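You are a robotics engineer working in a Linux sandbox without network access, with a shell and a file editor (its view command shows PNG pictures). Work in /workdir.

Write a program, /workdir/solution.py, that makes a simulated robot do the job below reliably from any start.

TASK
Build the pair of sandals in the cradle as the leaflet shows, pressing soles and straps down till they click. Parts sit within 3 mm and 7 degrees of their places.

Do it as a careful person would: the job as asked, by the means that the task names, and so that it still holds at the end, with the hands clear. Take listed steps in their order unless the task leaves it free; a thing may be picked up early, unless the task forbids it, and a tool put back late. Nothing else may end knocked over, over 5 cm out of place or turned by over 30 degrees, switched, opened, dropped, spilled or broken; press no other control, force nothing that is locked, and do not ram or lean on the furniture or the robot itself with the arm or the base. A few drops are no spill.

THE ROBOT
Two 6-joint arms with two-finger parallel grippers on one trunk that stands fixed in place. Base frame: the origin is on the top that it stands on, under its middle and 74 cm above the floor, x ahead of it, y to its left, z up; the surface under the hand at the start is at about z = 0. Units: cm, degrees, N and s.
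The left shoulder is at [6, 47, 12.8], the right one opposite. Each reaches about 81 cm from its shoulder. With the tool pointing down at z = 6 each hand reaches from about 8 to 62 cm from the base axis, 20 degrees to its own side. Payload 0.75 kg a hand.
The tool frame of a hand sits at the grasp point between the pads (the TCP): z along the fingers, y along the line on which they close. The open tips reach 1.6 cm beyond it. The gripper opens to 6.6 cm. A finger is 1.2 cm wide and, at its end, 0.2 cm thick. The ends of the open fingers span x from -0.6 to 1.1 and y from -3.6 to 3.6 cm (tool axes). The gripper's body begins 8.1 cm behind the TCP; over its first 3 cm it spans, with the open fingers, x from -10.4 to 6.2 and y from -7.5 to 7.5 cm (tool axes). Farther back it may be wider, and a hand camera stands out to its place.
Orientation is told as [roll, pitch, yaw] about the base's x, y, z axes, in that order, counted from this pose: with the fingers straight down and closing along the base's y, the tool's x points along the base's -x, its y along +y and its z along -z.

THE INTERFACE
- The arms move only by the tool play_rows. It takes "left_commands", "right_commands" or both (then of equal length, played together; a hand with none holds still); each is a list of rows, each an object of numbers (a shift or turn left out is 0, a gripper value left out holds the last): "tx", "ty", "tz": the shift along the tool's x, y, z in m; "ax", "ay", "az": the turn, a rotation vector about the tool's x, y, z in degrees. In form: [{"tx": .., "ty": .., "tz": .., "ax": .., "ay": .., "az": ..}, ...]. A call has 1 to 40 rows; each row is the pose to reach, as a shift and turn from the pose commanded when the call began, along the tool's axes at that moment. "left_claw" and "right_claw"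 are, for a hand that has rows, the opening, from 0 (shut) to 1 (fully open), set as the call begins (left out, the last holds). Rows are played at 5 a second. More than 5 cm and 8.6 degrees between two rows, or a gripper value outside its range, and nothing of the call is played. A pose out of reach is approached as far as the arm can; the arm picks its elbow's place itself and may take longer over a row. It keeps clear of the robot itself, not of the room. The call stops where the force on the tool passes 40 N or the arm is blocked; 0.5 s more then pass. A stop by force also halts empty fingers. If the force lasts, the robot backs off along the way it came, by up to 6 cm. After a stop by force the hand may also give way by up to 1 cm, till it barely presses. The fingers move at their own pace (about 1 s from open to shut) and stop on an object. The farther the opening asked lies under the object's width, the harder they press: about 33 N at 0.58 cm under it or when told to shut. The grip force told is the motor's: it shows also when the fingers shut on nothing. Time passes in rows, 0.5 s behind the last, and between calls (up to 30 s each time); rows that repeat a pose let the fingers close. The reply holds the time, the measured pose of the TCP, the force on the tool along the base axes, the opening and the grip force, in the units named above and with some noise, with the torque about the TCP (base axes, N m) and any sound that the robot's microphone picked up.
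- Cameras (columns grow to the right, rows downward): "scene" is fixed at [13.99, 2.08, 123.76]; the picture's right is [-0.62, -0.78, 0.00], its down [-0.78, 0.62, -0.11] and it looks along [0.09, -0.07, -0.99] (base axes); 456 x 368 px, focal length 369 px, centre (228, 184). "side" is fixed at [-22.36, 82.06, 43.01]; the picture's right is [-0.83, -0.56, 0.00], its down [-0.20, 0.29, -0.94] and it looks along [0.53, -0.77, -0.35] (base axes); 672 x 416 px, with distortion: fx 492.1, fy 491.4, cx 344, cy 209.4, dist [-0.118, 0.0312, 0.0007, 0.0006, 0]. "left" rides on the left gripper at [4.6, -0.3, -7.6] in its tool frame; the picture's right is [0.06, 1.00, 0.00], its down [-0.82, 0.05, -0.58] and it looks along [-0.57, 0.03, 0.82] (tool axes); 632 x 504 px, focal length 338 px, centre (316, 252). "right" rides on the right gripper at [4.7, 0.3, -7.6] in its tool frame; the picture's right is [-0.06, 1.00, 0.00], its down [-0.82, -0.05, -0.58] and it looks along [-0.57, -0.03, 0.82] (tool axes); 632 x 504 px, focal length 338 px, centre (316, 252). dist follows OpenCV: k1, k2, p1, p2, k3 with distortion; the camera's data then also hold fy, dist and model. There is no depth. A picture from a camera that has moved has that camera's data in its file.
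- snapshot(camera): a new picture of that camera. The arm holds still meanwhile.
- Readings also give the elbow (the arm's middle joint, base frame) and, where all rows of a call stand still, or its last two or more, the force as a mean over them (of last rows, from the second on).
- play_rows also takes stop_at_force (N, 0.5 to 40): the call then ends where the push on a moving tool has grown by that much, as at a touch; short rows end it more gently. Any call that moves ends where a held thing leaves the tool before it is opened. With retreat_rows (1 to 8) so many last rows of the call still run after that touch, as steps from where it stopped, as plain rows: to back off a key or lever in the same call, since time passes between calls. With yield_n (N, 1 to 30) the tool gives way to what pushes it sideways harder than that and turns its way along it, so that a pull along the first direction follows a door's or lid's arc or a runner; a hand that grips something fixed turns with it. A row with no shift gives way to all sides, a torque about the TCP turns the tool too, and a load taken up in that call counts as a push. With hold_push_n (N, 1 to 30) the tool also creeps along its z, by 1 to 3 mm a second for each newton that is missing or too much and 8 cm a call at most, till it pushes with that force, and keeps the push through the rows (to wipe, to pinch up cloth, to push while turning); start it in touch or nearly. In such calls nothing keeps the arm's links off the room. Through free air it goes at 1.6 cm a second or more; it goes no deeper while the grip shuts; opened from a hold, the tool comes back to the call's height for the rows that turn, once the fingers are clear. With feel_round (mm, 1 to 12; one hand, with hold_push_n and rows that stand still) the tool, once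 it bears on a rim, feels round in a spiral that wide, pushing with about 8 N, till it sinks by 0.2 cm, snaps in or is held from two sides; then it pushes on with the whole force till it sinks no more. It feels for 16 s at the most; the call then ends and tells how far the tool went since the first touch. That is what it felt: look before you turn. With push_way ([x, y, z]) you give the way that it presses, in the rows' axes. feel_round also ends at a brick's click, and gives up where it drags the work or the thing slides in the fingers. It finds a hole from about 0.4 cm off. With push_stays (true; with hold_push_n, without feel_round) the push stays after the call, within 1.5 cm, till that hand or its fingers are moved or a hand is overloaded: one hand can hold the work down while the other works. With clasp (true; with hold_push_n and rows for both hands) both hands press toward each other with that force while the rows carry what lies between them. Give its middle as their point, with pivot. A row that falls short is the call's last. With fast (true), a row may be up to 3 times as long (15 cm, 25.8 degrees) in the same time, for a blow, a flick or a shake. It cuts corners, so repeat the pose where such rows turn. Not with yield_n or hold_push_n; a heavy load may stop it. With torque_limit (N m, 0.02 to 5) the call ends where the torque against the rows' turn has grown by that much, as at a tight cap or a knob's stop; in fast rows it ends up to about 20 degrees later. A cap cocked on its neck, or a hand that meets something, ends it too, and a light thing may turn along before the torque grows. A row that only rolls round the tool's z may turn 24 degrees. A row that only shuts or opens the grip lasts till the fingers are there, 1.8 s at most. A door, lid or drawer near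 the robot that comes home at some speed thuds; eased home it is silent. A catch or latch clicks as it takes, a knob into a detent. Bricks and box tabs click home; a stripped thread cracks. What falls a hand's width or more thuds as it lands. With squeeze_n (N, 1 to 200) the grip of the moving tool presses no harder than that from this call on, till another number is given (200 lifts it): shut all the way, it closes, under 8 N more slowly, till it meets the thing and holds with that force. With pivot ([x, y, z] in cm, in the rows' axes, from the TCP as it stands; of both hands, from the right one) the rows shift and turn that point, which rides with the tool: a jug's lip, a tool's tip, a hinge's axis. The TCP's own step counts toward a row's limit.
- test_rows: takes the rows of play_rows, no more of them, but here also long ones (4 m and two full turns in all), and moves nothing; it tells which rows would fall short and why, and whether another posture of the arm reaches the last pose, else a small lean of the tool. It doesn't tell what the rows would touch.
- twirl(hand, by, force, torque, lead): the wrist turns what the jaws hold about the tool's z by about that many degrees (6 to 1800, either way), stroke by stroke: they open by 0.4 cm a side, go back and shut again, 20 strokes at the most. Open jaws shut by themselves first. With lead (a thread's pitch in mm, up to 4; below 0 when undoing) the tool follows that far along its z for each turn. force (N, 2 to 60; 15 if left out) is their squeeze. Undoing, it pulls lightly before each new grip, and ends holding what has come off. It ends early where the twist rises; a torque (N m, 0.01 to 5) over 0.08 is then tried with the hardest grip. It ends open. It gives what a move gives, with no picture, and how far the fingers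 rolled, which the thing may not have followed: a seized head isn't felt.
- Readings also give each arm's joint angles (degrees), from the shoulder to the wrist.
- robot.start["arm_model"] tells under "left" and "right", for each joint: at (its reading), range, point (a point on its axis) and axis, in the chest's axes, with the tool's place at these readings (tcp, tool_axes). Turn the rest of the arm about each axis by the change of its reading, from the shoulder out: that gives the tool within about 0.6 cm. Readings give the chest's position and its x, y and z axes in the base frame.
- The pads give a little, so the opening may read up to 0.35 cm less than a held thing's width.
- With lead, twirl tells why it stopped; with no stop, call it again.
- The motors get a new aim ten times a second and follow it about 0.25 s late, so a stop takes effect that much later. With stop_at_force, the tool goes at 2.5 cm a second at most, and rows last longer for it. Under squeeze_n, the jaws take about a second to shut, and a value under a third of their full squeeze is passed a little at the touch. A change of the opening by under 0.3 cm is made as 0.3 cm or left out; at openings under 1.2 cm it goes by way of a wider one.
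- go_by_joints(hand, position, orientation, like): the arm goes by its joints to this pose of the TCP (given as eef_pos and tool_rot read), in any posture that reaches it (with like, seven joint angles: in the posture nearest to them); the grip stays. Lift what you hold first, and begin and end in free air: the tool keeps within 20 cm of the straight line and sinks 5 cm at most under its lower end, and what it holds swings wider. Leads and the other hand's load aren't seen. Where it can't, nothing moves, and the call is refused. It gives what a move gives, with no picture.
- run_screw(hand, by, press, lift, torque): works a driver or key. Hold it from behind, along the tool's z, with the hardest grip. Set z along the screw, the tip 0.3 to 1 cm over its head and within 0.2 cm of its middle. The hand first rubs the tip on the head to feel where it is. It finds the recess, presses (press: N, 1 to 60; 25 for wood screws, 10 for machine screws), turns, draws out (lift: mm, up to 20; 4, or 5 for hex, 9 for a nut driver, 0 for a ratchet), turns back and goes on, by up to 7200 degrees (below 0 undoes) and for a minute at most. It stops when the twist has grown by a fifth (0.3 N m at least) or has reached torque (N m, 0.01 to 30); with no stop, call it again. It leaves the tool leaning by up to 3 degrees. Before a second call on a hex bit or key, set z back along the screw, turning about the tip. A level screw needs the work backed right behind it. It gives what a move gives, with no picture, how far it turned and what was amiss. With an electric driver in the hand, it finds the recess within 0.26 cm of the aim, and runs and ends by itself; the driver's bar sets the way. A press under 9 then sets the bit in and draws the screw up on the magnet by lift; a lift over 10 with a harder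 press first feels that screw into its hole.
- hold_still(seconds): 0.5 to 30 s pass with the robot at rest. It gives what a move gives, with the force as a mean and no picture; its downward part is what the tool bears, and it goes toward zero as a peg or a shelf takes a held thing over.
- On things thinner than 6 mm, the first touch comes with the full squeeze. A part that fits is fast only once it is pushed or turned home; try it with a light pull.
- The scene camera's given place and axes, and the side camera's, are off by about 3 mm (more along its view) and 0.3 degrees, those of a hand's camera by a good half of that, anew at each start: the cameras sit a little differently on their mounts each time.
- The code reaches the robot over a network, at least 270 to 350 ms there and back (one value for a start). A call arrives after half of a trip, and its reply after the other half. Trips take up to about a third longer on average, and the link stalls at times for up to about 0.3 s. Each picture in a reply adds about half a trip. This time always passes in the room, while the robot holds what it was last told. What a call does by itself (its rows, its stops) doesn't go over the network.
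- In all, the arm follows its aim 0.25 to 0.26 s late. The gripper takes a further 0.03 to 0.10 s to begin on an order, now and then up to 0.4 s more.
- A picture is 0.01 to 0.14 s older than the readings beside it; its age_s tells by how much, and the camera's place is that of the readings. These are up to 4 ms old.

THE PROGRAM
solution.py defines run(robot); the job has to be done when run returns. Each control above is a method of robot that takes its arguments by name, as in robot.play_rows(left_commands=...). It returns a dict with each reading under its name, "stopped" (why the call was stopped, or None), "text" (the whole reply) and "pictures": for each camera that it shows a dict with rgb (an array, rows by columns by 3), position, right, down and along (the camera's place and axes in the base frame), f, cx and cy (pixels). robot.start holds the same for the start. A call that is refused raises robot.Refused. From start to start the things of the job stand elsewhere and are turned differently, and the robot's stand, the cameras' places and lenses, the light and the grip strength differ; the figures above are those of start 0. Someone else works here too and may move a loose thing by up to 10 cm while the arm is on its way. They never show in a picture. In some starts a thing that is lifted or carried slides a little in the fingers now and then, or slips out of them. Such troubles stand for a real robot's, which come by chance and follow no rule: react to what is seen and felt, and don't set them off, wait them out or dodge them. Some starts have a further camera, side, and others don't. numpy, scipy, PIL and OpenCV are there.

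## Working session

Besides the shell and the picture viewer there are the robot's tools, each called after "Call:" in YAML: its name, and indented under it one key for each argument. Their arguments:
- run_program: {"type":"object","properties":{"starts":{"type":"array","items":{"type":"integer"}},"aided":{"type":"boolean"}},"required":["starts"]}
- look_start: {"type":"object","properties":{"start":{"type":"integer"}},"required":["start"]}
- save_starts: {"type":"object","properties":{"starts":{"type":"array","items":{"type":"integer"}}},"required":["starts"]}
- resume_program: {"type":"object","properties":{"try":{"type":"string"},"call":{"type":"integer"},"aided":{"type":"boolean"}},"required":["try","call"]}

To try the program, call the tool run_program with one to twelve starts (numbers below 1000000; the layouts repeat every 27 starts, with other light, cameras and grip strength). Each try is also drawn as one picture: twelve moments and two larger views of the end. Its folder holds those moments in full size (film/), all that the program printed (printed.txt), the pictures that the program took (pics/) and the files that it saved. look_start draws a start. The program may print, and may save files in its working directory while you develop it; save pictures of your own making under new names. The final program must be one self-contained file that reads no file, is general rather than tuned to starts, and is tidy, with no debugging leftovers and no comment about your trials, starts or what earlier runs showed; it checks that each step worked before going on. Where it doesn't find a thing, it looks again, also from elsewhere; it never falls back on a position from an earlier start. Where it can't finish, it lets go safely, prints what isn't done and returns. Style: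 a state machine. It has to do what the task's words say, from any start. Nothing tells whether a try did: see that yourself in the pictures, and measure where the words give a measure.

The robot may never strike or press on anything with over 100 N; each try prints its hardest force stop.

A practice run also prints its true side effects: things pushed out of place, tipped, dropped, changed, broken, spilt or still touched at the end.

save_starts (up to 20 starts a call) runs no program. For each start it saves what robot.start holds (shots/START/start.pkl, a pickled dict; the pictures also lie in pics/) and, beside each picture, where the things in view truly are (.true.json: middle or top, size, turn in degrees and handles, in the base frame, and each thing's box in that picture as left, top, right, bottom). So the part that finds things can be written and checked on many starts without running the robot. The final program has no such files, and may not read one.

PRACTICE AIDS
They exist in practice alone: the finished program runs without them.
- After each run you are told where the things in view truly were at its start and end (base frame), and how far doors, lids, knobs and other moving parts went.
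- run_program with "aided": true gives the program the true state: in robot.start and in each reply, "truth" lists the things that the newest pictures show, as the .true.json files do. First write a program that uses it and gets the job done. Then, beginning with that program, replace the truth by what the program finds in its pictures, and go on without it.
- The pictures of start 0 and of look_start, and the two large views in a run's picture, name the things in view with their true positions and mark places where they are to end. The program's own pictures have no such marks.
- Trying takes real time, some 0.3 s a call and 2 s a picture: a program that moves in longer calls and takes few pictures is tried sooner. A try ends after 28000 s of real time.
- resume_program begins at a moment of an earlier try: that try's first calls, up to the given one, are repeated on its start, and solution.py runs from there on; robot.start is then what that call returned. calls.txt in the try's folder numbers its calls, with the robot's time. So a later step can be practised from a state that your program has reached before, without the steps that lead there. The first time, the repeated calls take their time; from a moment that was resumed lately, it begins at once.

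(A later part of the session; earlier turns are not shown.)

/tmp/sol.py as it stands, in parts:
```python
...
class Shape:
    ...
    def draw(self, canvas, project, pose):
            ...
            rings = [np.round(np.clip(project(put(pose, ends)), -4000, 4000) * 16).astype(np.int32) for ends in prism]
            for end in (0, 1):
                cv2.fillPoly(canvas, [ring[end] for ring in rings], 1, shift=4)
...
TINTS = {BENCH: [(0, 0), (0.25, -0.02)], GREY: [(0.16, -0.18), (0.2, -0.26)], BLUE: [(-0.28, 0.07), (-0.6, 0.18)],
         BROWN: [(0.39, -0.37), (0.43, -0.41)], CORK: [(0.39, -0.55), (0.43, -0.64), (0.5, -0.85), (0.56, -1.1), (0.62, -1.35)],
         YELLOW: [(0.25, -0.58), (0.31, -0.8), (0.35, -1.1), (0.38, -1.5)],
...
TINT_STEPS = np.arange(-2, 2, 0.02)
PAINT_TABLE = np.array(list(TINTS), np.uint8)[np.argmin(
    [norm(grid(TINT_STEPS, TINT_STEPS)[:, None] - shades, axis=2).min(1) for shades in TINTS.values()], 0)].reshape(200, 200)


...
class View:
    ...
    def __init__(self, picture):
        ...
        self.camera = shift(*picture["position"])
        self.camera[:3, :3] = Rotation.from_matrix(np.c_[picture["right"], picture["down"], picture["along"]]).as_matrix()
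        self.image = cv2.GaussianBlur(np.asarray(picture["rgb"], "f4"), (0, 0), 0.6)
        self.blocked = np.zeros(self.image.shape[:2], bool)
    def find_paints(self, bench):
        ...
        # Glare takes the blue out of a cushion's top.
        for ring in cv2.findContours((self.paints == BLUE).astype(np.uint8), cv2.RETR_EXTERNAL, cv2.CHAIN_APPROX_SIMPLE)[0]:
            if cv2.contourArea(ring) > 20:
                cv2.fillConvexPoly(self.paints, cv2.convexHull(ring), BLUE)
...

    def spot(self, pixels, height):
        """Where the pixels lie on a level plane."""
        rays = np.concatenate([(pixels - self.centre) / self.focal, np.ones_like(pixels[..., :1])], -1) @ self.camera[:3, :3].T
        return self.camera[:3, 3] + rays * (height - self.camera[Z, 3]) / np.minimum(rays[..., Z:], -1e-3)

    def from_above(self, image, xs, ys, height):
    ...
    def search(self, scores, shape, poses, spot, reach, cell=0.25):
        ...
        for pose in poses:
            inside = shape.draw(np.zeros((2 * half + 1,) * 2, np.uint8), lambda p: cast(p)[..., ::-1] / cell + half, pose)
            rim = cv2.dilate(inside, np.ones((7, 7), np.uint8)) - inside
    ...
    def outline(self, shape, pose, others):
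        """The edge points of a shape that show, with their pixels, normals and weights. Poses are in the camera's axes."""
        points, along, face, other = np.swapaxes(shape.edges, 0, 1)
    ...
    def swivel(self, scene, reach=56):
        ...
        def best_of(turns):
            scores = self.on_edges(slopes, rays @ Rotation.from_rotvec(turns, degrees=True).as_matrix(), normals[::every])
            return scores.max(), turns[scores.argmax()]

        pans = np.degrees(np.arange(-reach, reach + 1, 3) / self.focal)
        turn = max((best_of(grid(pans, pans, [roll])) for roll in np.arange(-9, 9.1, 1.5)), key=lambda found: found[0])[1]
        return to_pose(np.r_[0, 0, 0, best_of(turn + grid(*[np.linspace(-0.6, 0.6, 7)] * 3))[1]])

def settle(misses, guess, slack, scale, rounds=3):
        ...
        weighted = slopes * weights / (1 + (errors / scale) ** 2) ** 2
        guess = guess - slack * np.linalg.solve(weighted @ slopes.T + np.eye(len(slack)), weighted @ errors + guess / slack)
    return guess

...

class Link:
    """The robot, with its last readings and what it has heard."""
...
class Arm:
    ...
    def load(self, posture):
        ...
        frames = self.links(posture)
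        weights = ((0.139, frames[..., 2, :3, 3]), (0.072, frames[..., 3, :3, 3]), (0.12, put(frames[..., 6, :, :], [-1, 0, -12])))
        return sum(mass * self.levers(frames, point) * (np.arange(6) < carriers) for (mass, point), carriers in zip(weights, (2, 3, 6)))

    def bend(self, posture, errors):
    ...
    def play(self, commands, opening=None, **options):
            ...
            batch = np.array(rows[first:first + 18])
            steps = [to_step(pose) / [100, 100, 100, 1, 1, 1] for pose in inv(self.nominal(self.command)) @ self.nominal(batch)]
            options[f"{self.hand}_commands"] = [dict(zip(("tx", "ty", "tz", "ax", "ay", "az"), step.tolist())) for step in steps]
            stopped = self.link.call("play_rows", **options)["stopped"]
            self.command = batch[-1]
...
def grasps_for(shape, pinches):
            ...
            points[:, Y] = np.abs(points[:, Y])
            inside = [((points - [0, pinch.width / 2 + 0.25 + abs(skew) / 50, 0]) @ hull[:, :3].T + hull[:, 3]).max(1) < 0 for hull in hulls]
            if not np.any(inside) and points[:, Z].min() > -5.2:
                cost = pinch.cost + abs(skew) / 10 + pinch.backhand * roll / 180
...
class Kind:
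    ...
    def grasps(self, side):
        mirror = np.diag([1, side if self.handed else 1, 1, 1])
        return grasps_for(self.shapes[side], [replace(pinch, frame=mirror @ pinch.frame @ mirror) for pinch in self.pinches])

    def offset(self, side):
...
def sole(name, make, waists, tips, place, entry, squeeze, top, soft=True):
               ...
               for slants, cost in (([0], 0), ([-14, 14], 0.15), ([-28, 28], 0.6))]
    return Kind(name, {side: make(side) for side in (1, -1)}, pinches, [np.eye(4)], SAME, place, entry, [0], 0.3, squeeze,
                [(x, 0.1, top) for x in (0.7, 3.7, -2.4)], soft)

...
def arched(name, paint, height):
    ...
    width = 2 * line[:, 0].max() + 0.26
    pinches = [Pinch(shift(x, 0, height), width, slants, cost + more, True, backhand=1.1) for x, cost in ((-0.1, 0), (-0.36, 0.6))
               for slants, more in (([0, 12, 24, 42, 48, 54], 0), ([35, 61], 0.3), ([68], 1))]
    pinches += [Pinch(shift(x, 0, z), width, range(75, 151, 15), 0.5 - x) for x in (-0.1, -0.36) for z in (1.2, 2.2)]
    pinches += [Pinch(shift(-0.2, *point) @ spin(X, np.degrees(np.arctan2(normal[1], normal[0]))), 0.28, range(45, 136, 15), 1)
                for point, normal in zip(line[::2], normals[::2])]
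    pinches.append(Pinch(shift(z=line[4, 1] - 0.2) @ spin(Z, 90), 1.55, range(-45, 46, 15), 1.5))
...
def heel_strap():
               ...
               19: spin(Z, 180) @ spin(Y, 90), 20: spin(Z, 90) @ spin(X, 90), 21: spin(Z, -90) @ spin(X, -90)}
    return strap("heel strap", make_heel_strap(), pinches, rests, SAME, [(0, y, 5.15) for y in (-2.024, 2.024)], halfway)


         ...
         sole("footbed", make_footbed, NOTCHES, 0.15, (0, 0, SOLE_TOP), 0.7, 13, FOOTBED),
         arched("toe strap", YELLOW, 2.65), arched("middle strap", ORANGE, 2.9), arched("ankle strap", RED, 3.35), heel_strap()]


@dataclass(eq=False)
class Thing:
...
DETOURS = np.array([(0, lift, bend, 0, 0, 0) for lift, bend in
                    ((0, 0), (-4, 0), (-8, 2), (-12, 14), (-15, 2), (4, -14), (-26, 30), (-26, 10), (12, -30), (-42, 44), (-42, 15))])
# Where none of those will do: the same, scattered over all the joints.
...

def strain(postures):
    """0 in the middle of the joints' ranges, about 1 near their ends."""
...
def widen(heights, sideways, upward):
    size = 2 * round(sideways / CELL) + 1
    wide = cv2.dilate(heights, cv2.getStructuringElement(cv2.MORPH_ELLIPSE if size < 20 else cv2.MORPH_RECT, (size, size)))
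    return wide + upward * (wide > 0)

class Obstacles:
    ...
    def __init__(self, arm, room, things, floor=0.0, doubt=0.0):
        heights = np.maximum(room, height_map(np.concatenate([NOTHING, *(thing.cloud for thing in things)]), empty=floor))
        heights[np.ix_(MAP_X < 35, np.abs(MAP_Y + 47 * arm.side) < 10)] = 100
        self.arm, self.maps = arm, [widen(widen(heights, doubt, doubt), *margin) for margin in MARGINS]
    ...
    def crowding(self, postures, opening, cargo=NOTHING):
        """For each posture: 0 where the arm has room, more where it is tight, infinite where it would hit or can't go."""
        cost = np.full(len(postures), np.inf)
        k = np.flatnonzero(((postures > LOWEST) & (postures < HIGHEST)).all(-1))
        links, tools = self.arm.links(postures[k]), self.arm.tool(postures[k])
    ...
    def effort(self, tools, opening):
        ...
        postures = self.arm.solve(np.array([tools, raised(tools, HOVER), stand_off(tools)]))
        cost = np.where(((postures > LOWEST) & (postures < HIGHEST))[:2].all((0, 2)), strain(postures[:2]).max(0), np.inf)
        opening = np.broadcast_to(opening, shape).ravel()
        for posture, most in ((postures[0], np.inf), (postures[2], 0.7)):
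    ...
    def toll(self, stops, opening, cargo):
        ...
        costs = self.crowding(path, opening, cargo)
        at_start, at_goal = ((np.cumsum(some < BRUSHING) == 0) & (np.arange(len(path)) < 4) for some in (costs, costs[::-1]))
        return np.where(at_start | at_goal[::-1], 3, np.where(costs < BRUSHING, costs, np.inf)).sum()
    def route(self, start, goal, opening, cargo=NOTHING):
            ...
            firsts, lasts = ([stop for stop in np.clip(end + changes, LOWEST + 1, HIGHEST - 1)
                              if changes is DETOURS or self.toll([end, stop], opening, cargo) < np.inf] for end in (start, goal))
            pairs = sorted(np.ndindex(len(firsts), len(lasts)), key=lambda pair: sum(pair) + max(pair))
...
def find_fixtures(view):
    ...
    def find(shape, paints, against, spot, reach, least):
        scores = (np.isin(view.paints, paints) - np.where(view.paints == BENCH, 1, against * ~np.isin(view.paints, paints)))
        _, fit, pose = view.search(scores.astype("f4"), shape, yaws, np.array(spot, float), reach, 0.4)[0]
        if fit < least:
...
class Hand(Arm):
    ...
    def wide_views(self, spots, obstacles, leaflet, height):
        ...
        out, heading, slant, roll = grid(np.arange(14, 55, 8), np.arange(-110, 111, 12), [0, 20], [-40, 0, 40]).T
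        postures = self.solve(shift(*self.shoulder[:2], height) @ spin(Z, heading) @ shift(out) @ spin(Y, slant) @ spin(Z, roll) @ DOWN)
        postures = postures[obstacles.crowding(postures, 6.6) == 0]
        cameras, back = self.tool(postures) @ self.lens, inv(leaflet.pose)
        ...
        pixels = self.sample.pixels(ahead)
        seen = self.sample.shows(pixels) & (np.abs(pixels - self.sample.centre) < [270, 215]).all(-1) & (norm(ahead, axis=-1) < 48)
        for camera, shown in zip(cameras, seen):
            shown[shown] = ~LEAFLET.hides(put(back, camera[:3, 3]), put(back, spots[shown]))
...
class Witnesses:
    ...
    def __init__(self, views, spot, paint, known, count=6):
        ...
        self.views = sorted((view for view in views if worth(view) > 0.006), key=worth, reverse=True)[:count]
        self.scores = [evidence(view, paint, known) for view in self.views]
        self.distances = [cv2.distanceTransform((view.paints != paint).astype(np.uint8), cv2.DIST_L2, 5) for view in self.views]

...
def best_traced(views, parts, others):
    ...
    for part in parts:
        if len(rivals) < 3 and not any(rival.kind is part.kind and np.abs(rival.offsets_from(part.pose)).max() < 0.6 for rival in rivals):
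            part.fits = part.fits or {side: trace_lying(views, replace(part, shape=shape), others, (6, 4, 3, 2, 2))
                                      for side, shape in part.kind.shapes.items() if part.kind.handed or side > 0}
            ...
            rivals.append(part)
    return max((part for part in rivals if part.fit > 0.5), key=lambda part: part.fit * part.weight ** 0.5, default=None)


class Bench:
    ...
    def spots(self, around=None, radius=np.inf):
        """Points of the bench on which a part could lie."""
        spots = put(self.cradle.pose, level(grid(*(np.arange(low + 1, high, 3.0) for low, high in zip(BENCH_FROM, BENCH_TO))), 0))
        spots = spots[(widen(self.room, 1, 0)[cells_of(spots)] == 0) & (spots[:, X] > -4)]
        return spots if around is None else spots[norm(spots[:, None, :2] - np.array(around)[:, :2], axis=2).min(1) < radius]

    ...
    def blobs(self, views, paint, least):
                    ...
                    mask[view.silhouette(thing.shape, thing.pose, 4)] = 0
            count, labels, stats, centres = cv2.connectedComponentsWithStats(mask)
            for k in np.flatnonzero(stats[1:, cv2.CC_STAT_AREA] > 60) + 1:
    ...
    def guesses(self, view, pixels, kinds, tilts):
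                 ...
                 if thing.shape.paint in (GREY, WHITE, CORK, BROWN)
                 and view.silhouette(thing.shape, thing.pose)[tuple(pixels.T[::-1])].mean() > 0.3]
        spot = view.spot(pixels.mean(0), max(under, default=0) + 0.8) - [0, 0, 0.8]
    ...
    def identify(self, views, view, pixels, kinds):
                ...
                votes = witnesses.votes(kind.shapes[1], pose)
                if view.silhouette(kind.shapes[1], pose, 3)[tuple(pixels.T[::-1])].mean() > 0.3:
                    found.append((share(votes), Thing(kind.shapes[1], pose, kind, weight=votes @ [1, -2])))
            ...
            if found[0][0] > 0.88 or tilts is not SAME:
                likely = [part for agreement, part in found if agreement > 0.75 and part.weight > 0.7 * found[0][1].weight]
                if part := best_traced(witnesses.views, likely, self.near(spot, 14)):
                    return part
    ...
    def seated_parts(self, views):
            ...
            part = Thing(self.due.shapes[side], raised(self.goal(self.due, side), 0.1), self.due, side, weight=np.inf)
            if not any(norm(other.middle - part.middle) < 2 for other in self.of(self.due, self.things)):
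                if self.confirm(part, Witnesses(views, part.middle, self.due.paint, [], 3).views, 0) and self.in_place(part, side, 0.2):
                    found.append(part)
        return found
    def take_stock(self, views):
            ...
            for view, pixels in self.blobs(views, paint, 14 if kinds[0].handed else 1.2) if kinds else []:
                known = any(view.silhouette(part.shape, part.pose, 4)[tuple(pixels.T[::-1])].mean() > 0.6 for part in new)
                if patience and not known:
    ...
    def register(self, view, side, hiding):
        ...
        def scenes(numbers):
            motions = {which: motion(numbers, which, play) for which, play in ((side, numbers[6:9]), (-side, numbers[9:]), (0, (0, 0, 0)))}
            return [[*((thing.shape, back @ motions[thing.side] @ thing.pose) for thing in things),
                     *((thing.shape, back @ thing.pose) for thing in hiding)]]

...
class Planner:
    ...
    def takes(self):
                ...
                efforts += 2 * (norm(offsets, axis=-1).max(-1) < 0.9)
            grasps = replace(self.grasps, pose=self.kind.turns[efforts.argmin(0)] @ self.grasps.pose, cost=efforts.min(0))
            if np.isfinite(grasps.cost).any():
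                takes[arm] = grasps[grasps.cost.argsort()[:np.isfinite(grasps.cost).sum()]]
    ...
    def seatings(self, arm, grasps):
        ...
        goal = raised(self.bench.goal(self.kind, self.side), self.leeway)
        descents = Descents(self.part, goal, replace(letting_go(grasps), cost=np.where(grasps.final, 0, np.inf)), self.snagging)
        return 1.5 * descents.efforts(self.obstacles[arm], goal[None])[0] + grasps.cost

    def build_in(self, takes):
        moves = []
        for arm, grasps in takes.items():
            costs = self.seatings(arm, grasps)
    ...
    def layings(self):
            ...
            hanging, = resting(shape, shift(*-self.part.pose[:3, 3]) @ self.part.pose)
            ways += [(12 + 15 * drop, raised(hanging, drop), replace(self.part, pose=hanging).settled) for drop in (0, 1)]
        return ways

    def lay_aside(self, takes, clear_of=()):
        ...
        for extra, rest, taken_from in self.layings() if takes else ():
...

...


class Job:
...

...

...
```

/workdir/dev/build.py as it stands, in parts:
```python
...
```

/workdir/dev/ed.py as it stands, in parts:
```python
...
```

```bash
cd /workdir; cp -r src /tmp/src_before_wrap; cat > /tmp/e2.py <<'EOF'
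import sys; sys.path[:0]=['/workdir/dev']
from ed import sub
def brk(f,before,after,indent):
    """pure line break between two pieces"""
    sub(f,before+' '+after,before+'\n'+' '*indent+after)
brk('c_','BROWN: [(0.39, -0.37), (0.43, -0.41)],','CORK:',9)
sub('c_','''np.argmin(
    [norm(grid(TINT_STEPS, TINT_STEPS)[:, None] - shades, axis=2).min(1) for shades in TINTS.values()], 0)].reshape(200, 200)''',
'''np.argmin(
    [norm(grid(TINT_STEPS, TINT_STEPS)[:, None] - shades, axis=2).min(1) for shades in TINTS.values()], 0
)].reshape(200, 200)''')
sub('c_','''        self.camera[:3, :3] = Rotation.from_matrix(np.c_[picture["right"], picture["down"], picture["along"]]).as_matrix()
''','''        axes = np.c_[picture["right"], picture["down"], picture["along"]]
        self.camera[:3, :3] = Rotation.from_matrix(axes).as_matrix()
''')
sub('c_','''        for ring in cv2.findContours((self.paints == BLUE).astype(np.uint8), cv2.RETR_EXTERNAL, cv2.CHAIN_APPROX_SIMPLE)[0]:
''','''        blue = (self.paints == BLUE).astype(np.uint8)
        for ring in cv2.findContours(blue, cv2.RETR_EXTERNAL, cv2.CHAIN_APPROX_SIMPLE)[0]:
''')
sub('c_','''np.ones_like(pixels[..., :1])], -1) @ self.camera[:3, :3].T
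''','''np.ones_like(pixels[..., :1])], -1)
        rays = rays @ self.camera[:3, :3].T
''')
sub('c_','''            inside = shape.draw(np.zeros((2 * half + 1,) * 2, np.uint8), lambda p:''','''            canvas = np.zeros((2 * half + 1,) * 2, np.uint8)
            inside = shape.draw(canvas, lambda p:''')
sub('c_','"""The edge points of a shape that show, with their pixels, normals and weights. Poses are in the camera\'s axes."""','"""The edge points of a shape that show, with pixels, normals and weights. Poses are in the camera\'s axes."""')
sub('c_','''            scores = self.on_edges(slopes, rays @ Rotation.from_rotvec(turns, degrees=True).as_matrix(), normals[::every])
''','''            turned = rays @ Rotation.from_rotvec(turns, degrees=True).as_matrix()
            scores = self.on_edges(slopes, turned, normals[::every])
''')
sub('c_','''        turn = max((best_of(grid(pans, pans, [roll])) for roll in np.arange(-9, 9.1, 1.5)), key=lambda found: found[0])[1]
''','''        found = [best_of(grid(pans, pans, [roll])) for roll in np.arange(-9, 9.1, 1.5)]
        turn = max(found, key=lambda item: item[0])[1]
''')
sub('c_','''        guess = guess - slack * np.linalg.solve(weighted @ slopes.T + np.eye(len(slack)), weighted @ errors + guess / slack)
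''','''        step = np.linalg.solve(weighted @ slopes.T + np.eye(len(slack)), weighted @ errors + guess / slack)
        guess = guess - slack * step
''')
sub('d_','''        weights = ((0.139, frames[..., 2, :3, 3]), (0.072, frames[..., 3, :3, 3]), (0.12, put(frames[..., 6, :, :], [-1, 0, -12])))
        return sum(mass * self.levers(frames, point) * (np.arange(6) < carriers) for (mass, point), carriers in zip(weights, (2, 3, 6)))
''','''        weights = ((0.139, frames[..., 2, :3, 3], 2), (0.072, frames[..., 3, :3, 3], 3),
                   (0.12, put(frames[..., 6, :, :], [-1, 0, -12]), 6))
        return sum(mass * self.levers(frames, point) * (np.arange(6) < carriers) for mass, point, carriers in weights)
''')
sub('d_','''            steps = [to_step(pose) / [100, 100, 100, 1, 1, 1] for pose in inv(self.nominal(self.command)) @ self.nominal(batch)]
            options[f"{self.hand}_commands"] = [dict(zip(("tx", "ty", "tz", "ax", "ay", "az"), step.tolist())) for step in steps]
''','''            options[f"{self.hand}_commands"] = list(map(to_row, inv(self.nominal(self.command)) @ self.nominal(batch)))
''')
sub('d_','''class Link:''','''def to_row(pose):
    return dict(zip(("tx", "ty", "tz", "ax", "ay", "az"), (to_step(pose) / [100, 100, 100, 1, 1, 1]).tolist()))


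class Link:''')
sub('e_k','''            inside = [((points - [0, pinch.width / 2 + 0.25 + abs(skew) / 50, 0]) @ hull[:, :3].T + hull[:, 3]).max(1) < 0 for hull in hulls]
''','''            from_pad = points - [0, pinch.width / 2 + 0.25 + abs(skew) / 50, 0]
            inside = [(from_pad @ hull[:, :3].T + hull[:, 3]).max(1) < 0 for hull in hulls]
''')
sub('e_k','''        return grasps_for(self.shapes[side], [replace(pinch, frame=mirror @ pinch.frame @ mirror) for pinch in self.pinches])
''','''        pinches = [replace(pinch, frame=mirror @ pinch.frame @ mirror) for pinch in self.pinches]
        return grasps_for(self.shapes[side], pinches)
''')
sub('e_k','''SAME, place, entry, [0], 0.3, squeeze,
                [(x,''','''SAME, place, entry, [0], 0.3,
                squeeze, [(x,''')
brk('e_k','True, backhand=1.1)','for x, cost',15)
sub('e_k','''    pinches += [Pinch(shift(-0.2, *point) @ spin(X, np.degrees(np.arctan2(normal[1], normal[0]))), 0.28, range(45, 136, 15), 1)
                for point, normal in zip(line[::2], normals[::2])]''','''    pinches += [Pinch(shift(-0.2, *point) @ spin(X, np.degrees(np.arctan2(up, out))), 0.28, range(45, 136, 15), 1)
                for point, (out, up) in zip(line[::2], normals[::2])]''')
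sub('e_k','''    return strap("heel strap", make_heel_strap(), pinches, rests, SAME, [(0, y, 5.15) for y in (-2.024, 2.024)], halfway)
''','''    presses = [(0, y, 5.15) for y in (-2.024, 2.024)]
    return strap("heel strap", make_heel_strap(), pinches, rests, SAME, presses, halfway)
''')
sub('e_k','''2.65), arched("middle strap", ORANGE, 2.9), arched("ankle strap", RED, 3.35), heel_strap()]''','''2.65),
         arched("middle strap", ORANGE, 2.9),
         arched("ankle strap", RED, 3.35),
         heel_strap()]''')
brk('e_r','(-15, 2), (4, -14),','(-26, 30)',21)
sub('e_r','''    wide = cv2.dilate(heights, cv2.getStructuringElement(cv2.MORPH_ELLIPSE if size < 20 else cv2.MORPH_RECT, (size, size)))
''','''    form = cv2.MORPH_ELLIPSE if size < 20 else cv2.MORPH_RECT
    wide = cv2.dilate(heights, cv2.getStructuringElement(form, (size, size)))
''')
sub('e_r','''        heights = np.maximum(room, height_map(np.concatenate([NOTHING, *(thing.cloud for thing in things)]), empty=floor))
''','''        points = np.concatenate([NOTHING, *(thing.cloud for thing in things)])
        heights = np.maximum(room, height_map(points, empty=floor))
''')
sub('e_r','"""For each posture: 0 where the arm has room, more where it is tight, infinite where it would hit or can\'t go."""','"""For each posture: 0 where the arm has room, more where it is tight, infinite where it can\'t go."""')
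sub('e_r','''        cost = np.where(((postures > LOWEST) & (postures < HIGHEST))[:2].all((0, 2)), strain(postures[:2]).max(0), np.inf)
''','''        cost = np.where(in_range(postures[:2]).all(0), strain(postures[:2]).max(0), np.inf)
''')
sub('e_r','''np.flatnonzero(((postures > LOWEST) & (postures < HIGHEST)).all(-1))''','''np.flatnonzero(in_range(postures))''')
sub('i_','''np.cumprod(((postures > LOWEST) & (postures < HIGHEST)).all(1)) > 0''','''np.cumprod(in_range(postures)) > 0''')
sub('e_r','''def strain(''','''def in_range(postures):
    return ((postures > LOWEST) & (postures < HIGHEST)).all(-1)


def strain(''')
brk('e_r','(np.arange(len(path)) < 4)','for some in',29)
brk('e_r','opening, cargo) < np.inf]','for end in',29)
sub('f_','''        scores = (np.isin(view.paints, paints) - np.where(view.paints == BENCH, 1, against * ~np.isin(view.paints, paints)))
''','''        painted = np.isin(view.paints, paints)
        scores = painted - np.where(view.paints == BENCH, 1, against * ~painted)
''')
sub('f_','''        postures = self.solve(shift(*self.shoulder[:2], height) @ spin(Z, heading) @ shift(out) @ spin(Y, slant) @ spin(Z, roll) @ DOWN)
''','''        places = shift(*self.shoulder[:2], height) @ spin(Z, heading) @ shift(out)
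        postures = self.solve(places @ spin(Y, slant) @ spin(Z, roll) @ DOWN)
''')
sub('f_','''        seen = self.sample.shows(pixels) & (np.abs(pixels - self.sample.centre) < [270, 215]).all(-1) & (norm(ahead, axis=-1) < 48)
''','''        central = (np.abs(pixels - self.sample.centre) < [270, 215]).all(-1)
        seen = self.sample.shows(pixels) & central & (norm(ahead, axis=-1) < 48)
''')
brk('g_','cv2.DIST_L2, 5)','for view in self.views]',26)
sub('g_','''        if len(rivals) < 3 and not any(rival.kind is part.kind and np.abs(rival.offsets_from(part.pose)).max() < 0.6 for rival in rivals):
''','''        alike = any(rival.kind is part.kind and np.abs(rival.offsets_from(part.pose)).max() < 0.6 for rival in rivals)
        if len(rivals) < 3 and not alike:
''')
sub('g_','''    return max((part for part in rivals if part.fit > 0.5), key=lambda part: part.fit * part.weight ** 0.5, default=None)
''','''    fitting = [part for part in rivals if part.fit > 0.5]
    return max(fitting, key=lambda part: part.fit * part.weight ** 0.5, default=None)
''')
sub('g_','''        spots = put(self.cradle.pose, level(grid(*(np.arange(low + 1, high, 3.0) for low, high in zip(BENCH_FROM, BENCH_TO))), 0))
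''','''        steps = [np.arange(low + 1, high, 3.0) for low, high in zip(BENCH_FROM, BENCH_TO)]
        spots = put(self.cradle.pose, level(grid(*steps), 0))
''')
sub('g_','''        return spots if around is None else spots[norm(''','''        if around is None:
            return spots
        return spots[norm(''')
sub('g_','''                likely = [part for agreement, part in found if agreement > 0.75 and part.weight > 0.7 * found[0][1].weight]
''','''                least = 0.7 * found[0][1].weight
                likely = [part for agreement, part in found if agreement > 0.75 and part.weight > least]
''')
sub('g_','''                if self.confirm(part, Witnesses(views, part.middle, self.due.paint, [], 3).views, 0) and self.in_place(part, side, 0.2):
''','''                nearest = Witnesses(views, part.middle, self.due.paint, [], 3).views
                if self.confirm(part, nearest, 0) and self.in_place(part, side, 0.2):
''')
sub('g_','''any(view.silhouette(part.shape, part.pose, 4)[tuple(pixels.T[::-1])].mean() > 0.6 for part in new)''','''any(view.covered(pixels, part.shape, part.pose, 4) > 0.6 for part in new)''')
sub('g_','''view.silhouette(thing.shape, thing.pose)[tuple(pixels.T[::-1])].mean() > 0.3''','''view.covered(pixels, thing.shape, thing.pose) > 0.3''')
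sub('g_','''view.silhouette(kind.shapes[1], pose, 3)[tuple(pixels.T[::-1])].mean() > 0.3''','''view.covered(pixels, kind.shapes[1], pose, 3) > 0.3''')
sub('c_','''    def spot(self, pixels, height):''','''    def covered(self, pixels, shape, pose, margin=0):
        """The share of the pixels that lie within a shape's silhouette."""
        return self.silhouette(shape, pose, margin)[pixels[:, Y], pixels[:, X]].mean()

    def spot(self, pixels, height):''')
sub('g_','''            motions = {which: motion(numbers, which, play) for which, play in ((side, numbers[6:9]), (-side, numbers[9:]), (0, (0, 0, 0)))}
''','''            motions = {which: motion(numbers, which, play)
                       for which, play in ((side, numbers[6:9]), (-side, numbers[9:]), (0, (0, 0, 0)))}
''')
sub('g_','count, labels, stats, centres =','_, labels, stats, centres =')
sub('h_','''            grasps = replace(self.grasps, pose=self.kind.turns[efforts.argmin(0)] @ self.grasps.pose, cost=efforts.min(0))
''','''            turns = self.kind.turns[efforts.argmin(0)]
            grasps = replace(self.grasps, pose=turns @ self.grasps.pose, cost=efforts.min(0))
''')
sub('h_','''        descents = Descents(self.part, goal, replace(letting_go(grasps), cost=np.where(grasps.final, 0, np.inf)), self.snagging)
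''','''        finals = replace(letting_go(grasps), cost=np.where(grasps.final, 0, np.inf))
        descents = Descents(self.part, goal, finals, self.snagging)
''')
sub('h_','''            ways += [(12 + 15 * drop, raised(hanging, drop), replace(self.part, pose=hanging).settled) for drop in (0, 1)]
''','''            settled = replace(self.part, pose=hanging).settled
            ways += [(12 + 15 * drop, raised(hanging, drop), settled) for drop in (0, 1)]
''')
brk('h_','[np.isfinite(costs)])','for arm, costs in seatings',22)
brk('h_','self.snagging, 60)','for arm, grasps in takes',22)
sub('h_','''                onward = np.min([again.efforts(self.obstacles[arm], places @ taken_from).min((1, 2), initial=OUT_OF_REACH)
                                 for arm, again in agains.items()], 0)
''','''                efforts = [again.efforts(self.obstacles[arm], places @ taken_from) for arm, again in agains.items()]
                onward = np.min([effort.min((1, 2), initial=OUT_OF_REACH) for effort in efforts], 0)
''')
sub('h_','''raised(poses, self.leeway)) + onward[:, None, None] + detour + extra
''','''raised(poses, self.leeway))
                    costs = costs + onward[:, None, None] + detour + extra
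''')
sub('h_','''                    best = cheapest([best, Move(costs.min(), arm, self.part, takes[arm][k], target, self.side, False, clear_of)])
''','''                    move = Move(costs.min(), arm, self.part, takes[arm][k], target, self.side, False, clear_of)
                    best = cheapest([best, move])
''')
brk('h_','norm(other.middle - part.middle)','for other in neighbours]',17)
sub('h_','''    costs = [bench.obstacles(arm, part).effort(raised(tools, 0.6), 0) + slant / 12 + np.abs(np.abs(yaw) - 90) / 60 + (arm is not likely)
             for arm in arms]
''','''    awkward = slant / 12 + np.abs(np.abs(yaw) - 90) / 60
    costs = [bench.obstacles(arm, part).effort(raised(tools, 0.6), 0) + awkward + (arm is not likely) for arm in arms]
''')
sub('i_','''MISHAPS = Trouble, ValueError, IndexError, StopIteration, cv2.error  # all but the first come of pictures that show too little
''','''# All but the first come of pictures that show too little.
MISHAPS = Trouble, ValueError, IndexError, StopIteration, cv2.error
''')
sub('i_','''        self.attempts, self.doubts, self.presses = 0, 0, 0  # failures with the part at hand: to seat it, to see it, to make it click
        self.replans = 0  # how often a closer look has upset the plan for taking it
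        self.tamped = False  # whether the part at hand has been tamped since it was let go
''','''        self.attempts = 0  # to seat the part at hand
        self.doubts, self.presses = 0, 0  # how often it didn't show, and how often it didn't click
        self.replans = 0  # how often a closer look has upset the plan for taking it
        self.tamped = False  # whether it has been tamped since it was let go
''')
brk('i_','for side, name in ((1, "left"), (-1, "right"))','if (kind, side) not in built]',19)
sub('i_','''        print(f"Not done: {', '.join(missing)}. Last trouble: {self.troubles[-1]}." if missing else "Both sandals are built.")
''','''        if missing:
            print(f"Not done: {', '.join(missing)}. Last trouble: {self.troubles[-1]}.")
        else:
            print("Both sandals are built.")
''')
brk('i_','6 + more, obstacles),','*arm.close_views(rack',42)
sub('i_','''        parts = sorted(bench.of(kind, bench.loose), key=lambda part: -bench.side_for(part) * (self.arm.side if self.arm else 1))
        for part, side in itertools.product(parts, (1, -1)) if not (self.presses or self.tamped) else ():
            if bench.in_place(part, side, 0 if kind.clicks else 0.5) and (side == part.side or not kind.handed):
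                self.move = Move(0, self.arm, part, None, part.pose, side, True)
                return self.press if kind.clicks else self.tamp
        self.move, self.moves = next(filter(None, (next_move(bench, self.arms, part) for part in parts)), None), self.moves + 1
''','''        first = self.arm.side if self.arm else 1
        parts = sorted(bench.of(kind, bench.loose), key=lambda part: bench.side_for(part) != first)
        for part, side in itertools.product(parts, (1, -1)) if not (self.presses or self.tamped) else ():
            if bench.in_place(part, side, 0 if kind.clicks else 0.5) and (side == part.side or not kind.handed):
                self.move = Move(0, self.arm, part, None, part.pose, side, True)
                return self.press if kind.clicks else self.tamp
        self.moves += 1
        self.move = next(filter(None, (next_move(bench, self.arms, part) for part in parts)), None)
''')
sub('i_','''f"no hand gets the {kind.name} built in" if parts else f"no loose {kind.name} is to be found")''','''f"no hand gets the {kind.name} built in" if parts else f"no loose {kind.name} shows")''')
sub('i_','''        self.arm.grip(0)
        self.press_down(PAD, self.attempts > 2)
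        if not self.clicked:
            if not self.see_held(self.arm.look(), self.bench.built) or not self.bench.in_place(self.move.part, self.move.side, 0.15):
''','''        """Presses a strap home while it is still held."""
        self.arm.grip(0)
        self.press_down(PAD, self.attempts > 2)
        if not self.clicked:
            seen = self.see_held(self.arm.look(), self.bench.built)
            if not (seen and self.bench.in_place(self.move.part, self.move.side, 0.15)):
''')
sub('i_','"""Lowers the shut fingertips to just over a point of the part that lies in its place. Returns the tool\'s pose."""','"""Lowers the shut fingertips to just over a point of the part in its place. Returns the tool\'s pose."""')
EOF
python3 /tmp/e2.py && awk 'length>120{print FILENAME":"FNR": "$0}' src/*.py | cut -c1-170; python3 dev/build.py /tmp/sol.py
cd dev; (timeout 400 python3 plan.py '[14,16]' > /tmp/p3.txt 2>&1 & timeout 400 python3 regr.py inspect 030_start74 030_start80 > /tmp/r1.txt 2>&1; timeout 300 python3 regr.py held 030_start75 >> /tmp/r1.txt 2>&1; wait); cut -c1-150 /tmp/p3.txt; cut -c1-170 /tmp/r1.txt
```

```text
/tmp/sol.py 2385 lines
start 14
   heel cus 1 at 56,36,1 c12.5 l w2.3+1.8 b-0 q -11,38,71,-2,69,29 > -65,30,80,-2,69,-5  26.6
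   heel cus-1 at 25,-57,1 c12.8 r w2.3+1.8 b-8 q -12,-11,147,-22,45,-74 > 63,32,79,-1,83,3  21.3
   heel str-1 at 31,-42,1 c0.0 r w4.3+1.8 b-8 q 32,17,118,-26,82,-26 > 23,8,128,43,57,55 ASIDE 28,-24,1 0.4
   toe stra 1 at 25,49,1 c4.1 l w5.5+1.1 b120 q -23,-3,146,26,57,37 > -63,17,116,24,66,42 ASIDE 28,24,1 0.2
   middle s 1 at 15,33,1 c4.4 l w5.3+1.3 b135 q -90,8,139,22,72,-160 > -89,11,134,58,52,-135 ASIDE 22,18,1 0.2
   ankle st 1 at 47,3,1 c3.4 l w0.3+1.8 b90 q -45,53,45,-3,81,107 > -48,21,103,-3,55,-38 ASIDE 34,18,1 0.2
  moves 20 50
start 16
   heel cus-1 at 34,-49,1 c12.5 r w2.3+1.8 b-0 q -3,-0,132,-2,46,-120 > 64,22,95,-2,62,4  24.1
   heel cus 1 at 19,48,1 c23.9 l w1.6+0.8 b90 q -27,4,145,19,71,-163 > -67,8,125,0,65,4 ASIDE 16,24,1 39.9
   heel cus 1 at 16,24,1 c13.4 l w2.3+1.8 b151 q -37,12,131,-38,68,149 > -47,26,104,-63,54,-64  22.6
   heel str-1 at 27,-43,1 c1.2 r w4.3+1.8 b-60 q 1,-6,136,8,61,-8 > 57,8,119,-18,59,-54 ASIDE 28,-24,1 0.2
   ankle st 1 at 36,29,2 c1.3 l w4.6+1.8 b54 q -42,32,92,18,88,28 > -46,3,143,-61,41,-55 ASIDE 16,18,1 0.2
   toe stra 1 at 29,42,1 c4.1 l w5.5+1.1 b120 q -10,16,118,-1,76,1 > -54,13,123,31,62,48 ASIDE 31,30,1 0.2
   toe stra-1 at 42,-52,1 c4.4 r w5.5+1.1 b90 q -6,12,117,-2,49,-146 > 10,3,131,-2,45,50 ASIDE 34,-42,1 0.2
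   middle s-1 at 52,-35,1 c4.4 r w5.3+1.3 b90 q 15,31,85,-2,62,-4 > 19,-2,136,-2,44,-41 ASIDE 31,-39,1 0.2
   ankle st-1 at 63,-33,1 c3.3 r w0.3+1.8 b104 q 10,48,55,6,62,149 > 20,42,67,-17,66,-99 ASIDE 61,-33,1 0.1
  moves 23 89
030_start74 150 outsole True False [0.9] [0.27 0.07 0.51] d=[ 0.02  0.2  -0.02] tilt 1.5/2 -> next inspect
030_start74 161 outsole True True [0.59 0.7  0.7 ] [0.06 0.13 0.02] d=[ 0.13  0.13 -0.02] tilt 0.0/0 -> next approach
030_start74 9 [0.66 0.89 0.95] 3s
030_start80 8 [0.64 0.92 0.95] 3s
030_start75 106 aim outsole NONE 4.0
030_start75 108 weigh_up outsole NONE 4.0
030_start75 633 weigh_up ankle strap vs old [0. 0.] d=[-0.   -0.38  0.46] tilt 88.1/90
030_start75 665 weigh_up heel strap vs old [0. 0.] d=[-0.14 -0.22  0.21] tilt 48.2/45
030_start75 50 [0. 0. 0.] 8s
```

```bash
cd /workdir/dev; ./lg.sh 030_start75 90 150; cat > /tmp/v1.py <<'EOF'
import sys; sys.path[:0]=['/workdir/dev']
from rec import *
ims=[]
R=Rec('030_start75')
ns=[n for n in R.looks if 98<n<=108][-2:]
for n in ns:
    v,a,B,part,L=R.at(n)
    ims.append(tag(overlay(v,[],1,raw=R.pic(n)['rgb']),f'{n}'))
    v.find_paints(a.tint); ims.append(overlay(v,[(part.shape,a.tool(v.posture)@L['hold']@np.diag([1,.83,1,1]))],1,labels=True))
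show(ims,2)
EOF
python3 /tmp/v1.py
```

```text
  approach @92 224s
MOVE outsole -1 at [29 -19 1] c2.4 right w5.0+1.6 b14 q [43 21 104 11 63 -134] > [64 22 99 -16 52 75] 
    confirm 95 True moved [-0.01 -0.02 0.05] 0.1 [151 151] truth d=[-0.24 -0.17 -0.04] yaw 173.0 tilt 0
  take @95 240s
    close_in 3 [-0.07 0.06 -0.06] rot [-0.2 -0.1 -0.1]
    confirm 99 True moved [-0.01 -0.01 -0.01] 0.0 [296 296] truth d=[-0.25 -0.18 -0.05] yaw 173.0 tilt 0
    sink 100 1.56 went [0.08 -0.02 -1.54] F [0.4, 1.4, 2.3] 
  weigh_up @102 250s
    held 103 [-0.31 -0.04 0.05 0.25 -0.00 0.29] [136 134] sq -0.041 op 4.03 truth d=[-0.31 -0.17 -0.16] yaw 173.0 tilt 0
  aim @105 259s
    held 106 NONE [67 23] 4.0
  weigh_up @107 262s
    held 108 NONE [72 29] 4.0
    to outsole -1 at [32 -9 7] c2.0 right w5.0+1.6 b14 q [65 18 96 -14 59 72] > [73 14 115 15 41 -57] ASIDE [13 -6 1]
  set_down @110 270s
    held 111 [-0.13 -0.02 0.02 -1.07 4.81 -1.70] [140 134] sq -0.037 op 4.0 truth d=[-0.14 0.01 0.10] yaw 123.0 tilt 5
  weigh_up @111 270s
    held 112 [-0.00 0.00 -0.00 -0.00 0.03 -0.00] [141 136] sq -0.037 op 4.0 truth d=[-0.14 0.01 0.11] yaw 123.0 tilt 5
    to outsole -1 at [13 -6 5] c2.1 right w5.0+1.6 b19 q [73 10 112 13 48 -54] > [71 13 119 22 36 -63] ASIDE [13 -6 1]
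  set_down @113 274s
    held 114 [0.00 0.00 0.01 0.01 -0.02 0.01] [141 134] sq -0.038 op 4.0 truth d=[-0.16 0.01 0.04] yaw 120.0 tilt 0
    close_in 3 [0.01 -0.10 -0.05] rot [-0.2 -0.0 -0.1]
    sink 118 0.95 went [0.02 0.05 -0.86] F [-0.3, 1.5, 2.6] 
  approach @121 284s
MOVE outsole -1 at [13 -6 1] c2.0 right w5.0+1.6 b0 q [78 19 107 -0 53 140] > [59 25 93 -1 60 -119] 
    confirm 124 True moved [0.07 -0.09 0.01] 0.1 [97 97] truth d=[-0.13 0.01 -0.02] yaw 120.0 tilt 0
  take @124 289s
    close_in 3 [-0.05 -0.02 -0.09] rot [-0.1 0.1 0.1]
    confirm 128 True moved [-0.01 0.00 0.00] 0.0 [193 192] truth d=[-0.14 0.01 -0.02] yaw 120.0 tilt 0
    sink 129 1.53 went [0.10 0.02 -1.49] F [-0.9, 1.6, 2.9] 
  weigh_up @131 298s
    held 132 [-0.01 0.04 0.10 -0.17 -0.45 -0.45] [84 84] sq -0.039 op 4.07 truth d=[-0.09 -0.12 -0.16] yaw 121.0 tilt 0
  aim @135 309s
    held 136 [-0.09 0.00 0.09 0.33 -0.41 0.10] [84 82] sq -0.028 op 4.03 truth d=[-0.41 -0.25 -0.27] yaw 0.0 tilt 0
    register 136 [0.01 -0.01 -0.01 0.01 0.00 0.04] [31 31]
    close_in 3 [-0.04 -0.03 -0.06] rot [-0.2 0.1 0.1]
    held 140 [-0.01 -0.00 0.03 -0.05 -0.30 -0.04] [84 81] sq -0.025 op 4.03 truth d=[-0.43 -0.21 -0.26] yaw 0.0 tilt 1
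    register 140 [-0.03 -0.02 -0.06 0.01 0.05 0.04] [55 55]
  insert @140 315s
    rub 141 went [-0.11 -0.09 -0.85] F [2.9, 2.4, -1.4] proud -0.03 op 4.03
  inspect @143 322s
    register 144 [-0.02 -0.04 -0.05 0.03 0.11 0.02] [124 121]
    confirm 144 True moved [-0.15 -0.06 0.00] 0.4 [97 84] truth d=[-0.33 -0.24 -0.00] yaw 0.0 tilt 0
    in_place True [0.17 0.11 0.01] [-0.15 -0.06 0.00 -0.00 0.03 -0.37] [97 84]
DONE outsole -1 @ 144
  approach @144 323s
MOVE outsole 1 at [31 14 1] c2.3 left w5.0+1.6 b0 q [-55 18 108 -0 55 -57] > [-61 36 75 -0 70 -63] 
    confirm 148 True moved [0.02 0.04 -0.07] 0.1 [133 133] truth d=[0.01 -0.20 -0.07] yaw 0.0 tilt 0
  take @148 330s
    close_in 3 [-0.00 -0.07 -0.01] rot [-0.1 0.0 0.0]
    confirm 152 True moved [-0.01 0.01 -0.01] 0.0 [266 261] truth d=[-0.00 -0.19 -0.07] yaw 0.0 tilt 0
    sink 153 1.69 went [0.04 0.07 -1.71] F [0.2, -1.6, 2.2] 
```

View /workdir/pics/a.png

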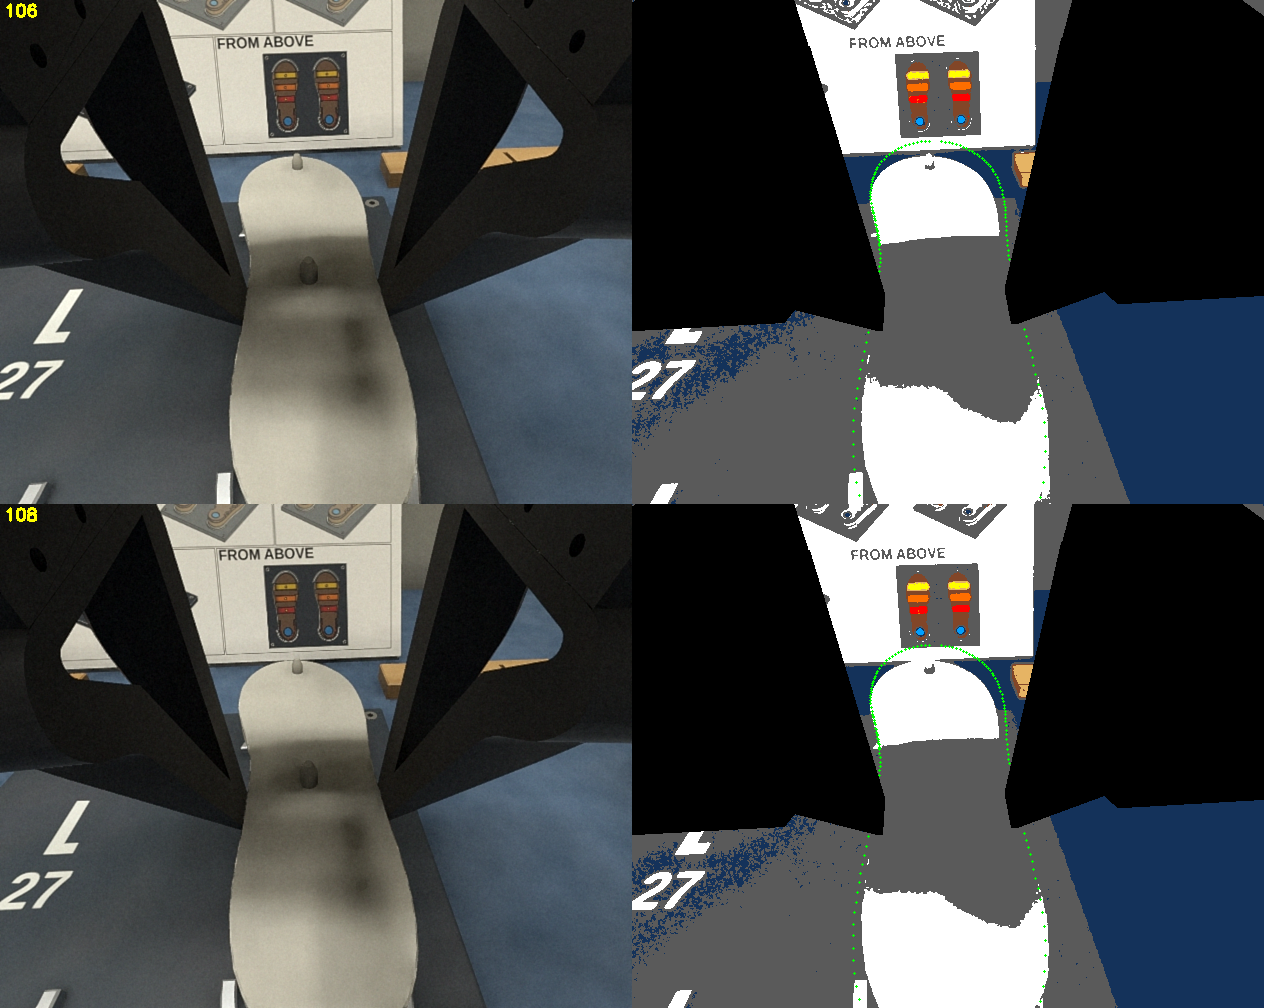

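```bash
cd /workdir; python3 dev/build.py && cp solution.py dev/candidate_031.py && md5sum solution.py && grep -n -E "^(import|from) " solution.py && python3 -c "
import time; t=time.time(); import solution; print('import ok',round(time.time()-t,1))"
```

```text
/workdir/solution.py 2385 lines
fb3cf31cfef09b7954828df8c51c3819  solution.py
5:import itertools
6:from dataclasses import dataclass, replace
7:from functools import cache, cached_property
9:import cv2
10:import numpy as np
11:from numpy.linalg import inv, norm
12:from scipy.interpolate import CubicSpline
13:from scipy.spatial import ConvexHull
14:from scipy.spatial.transform import Rotation
import ok 0.5
```

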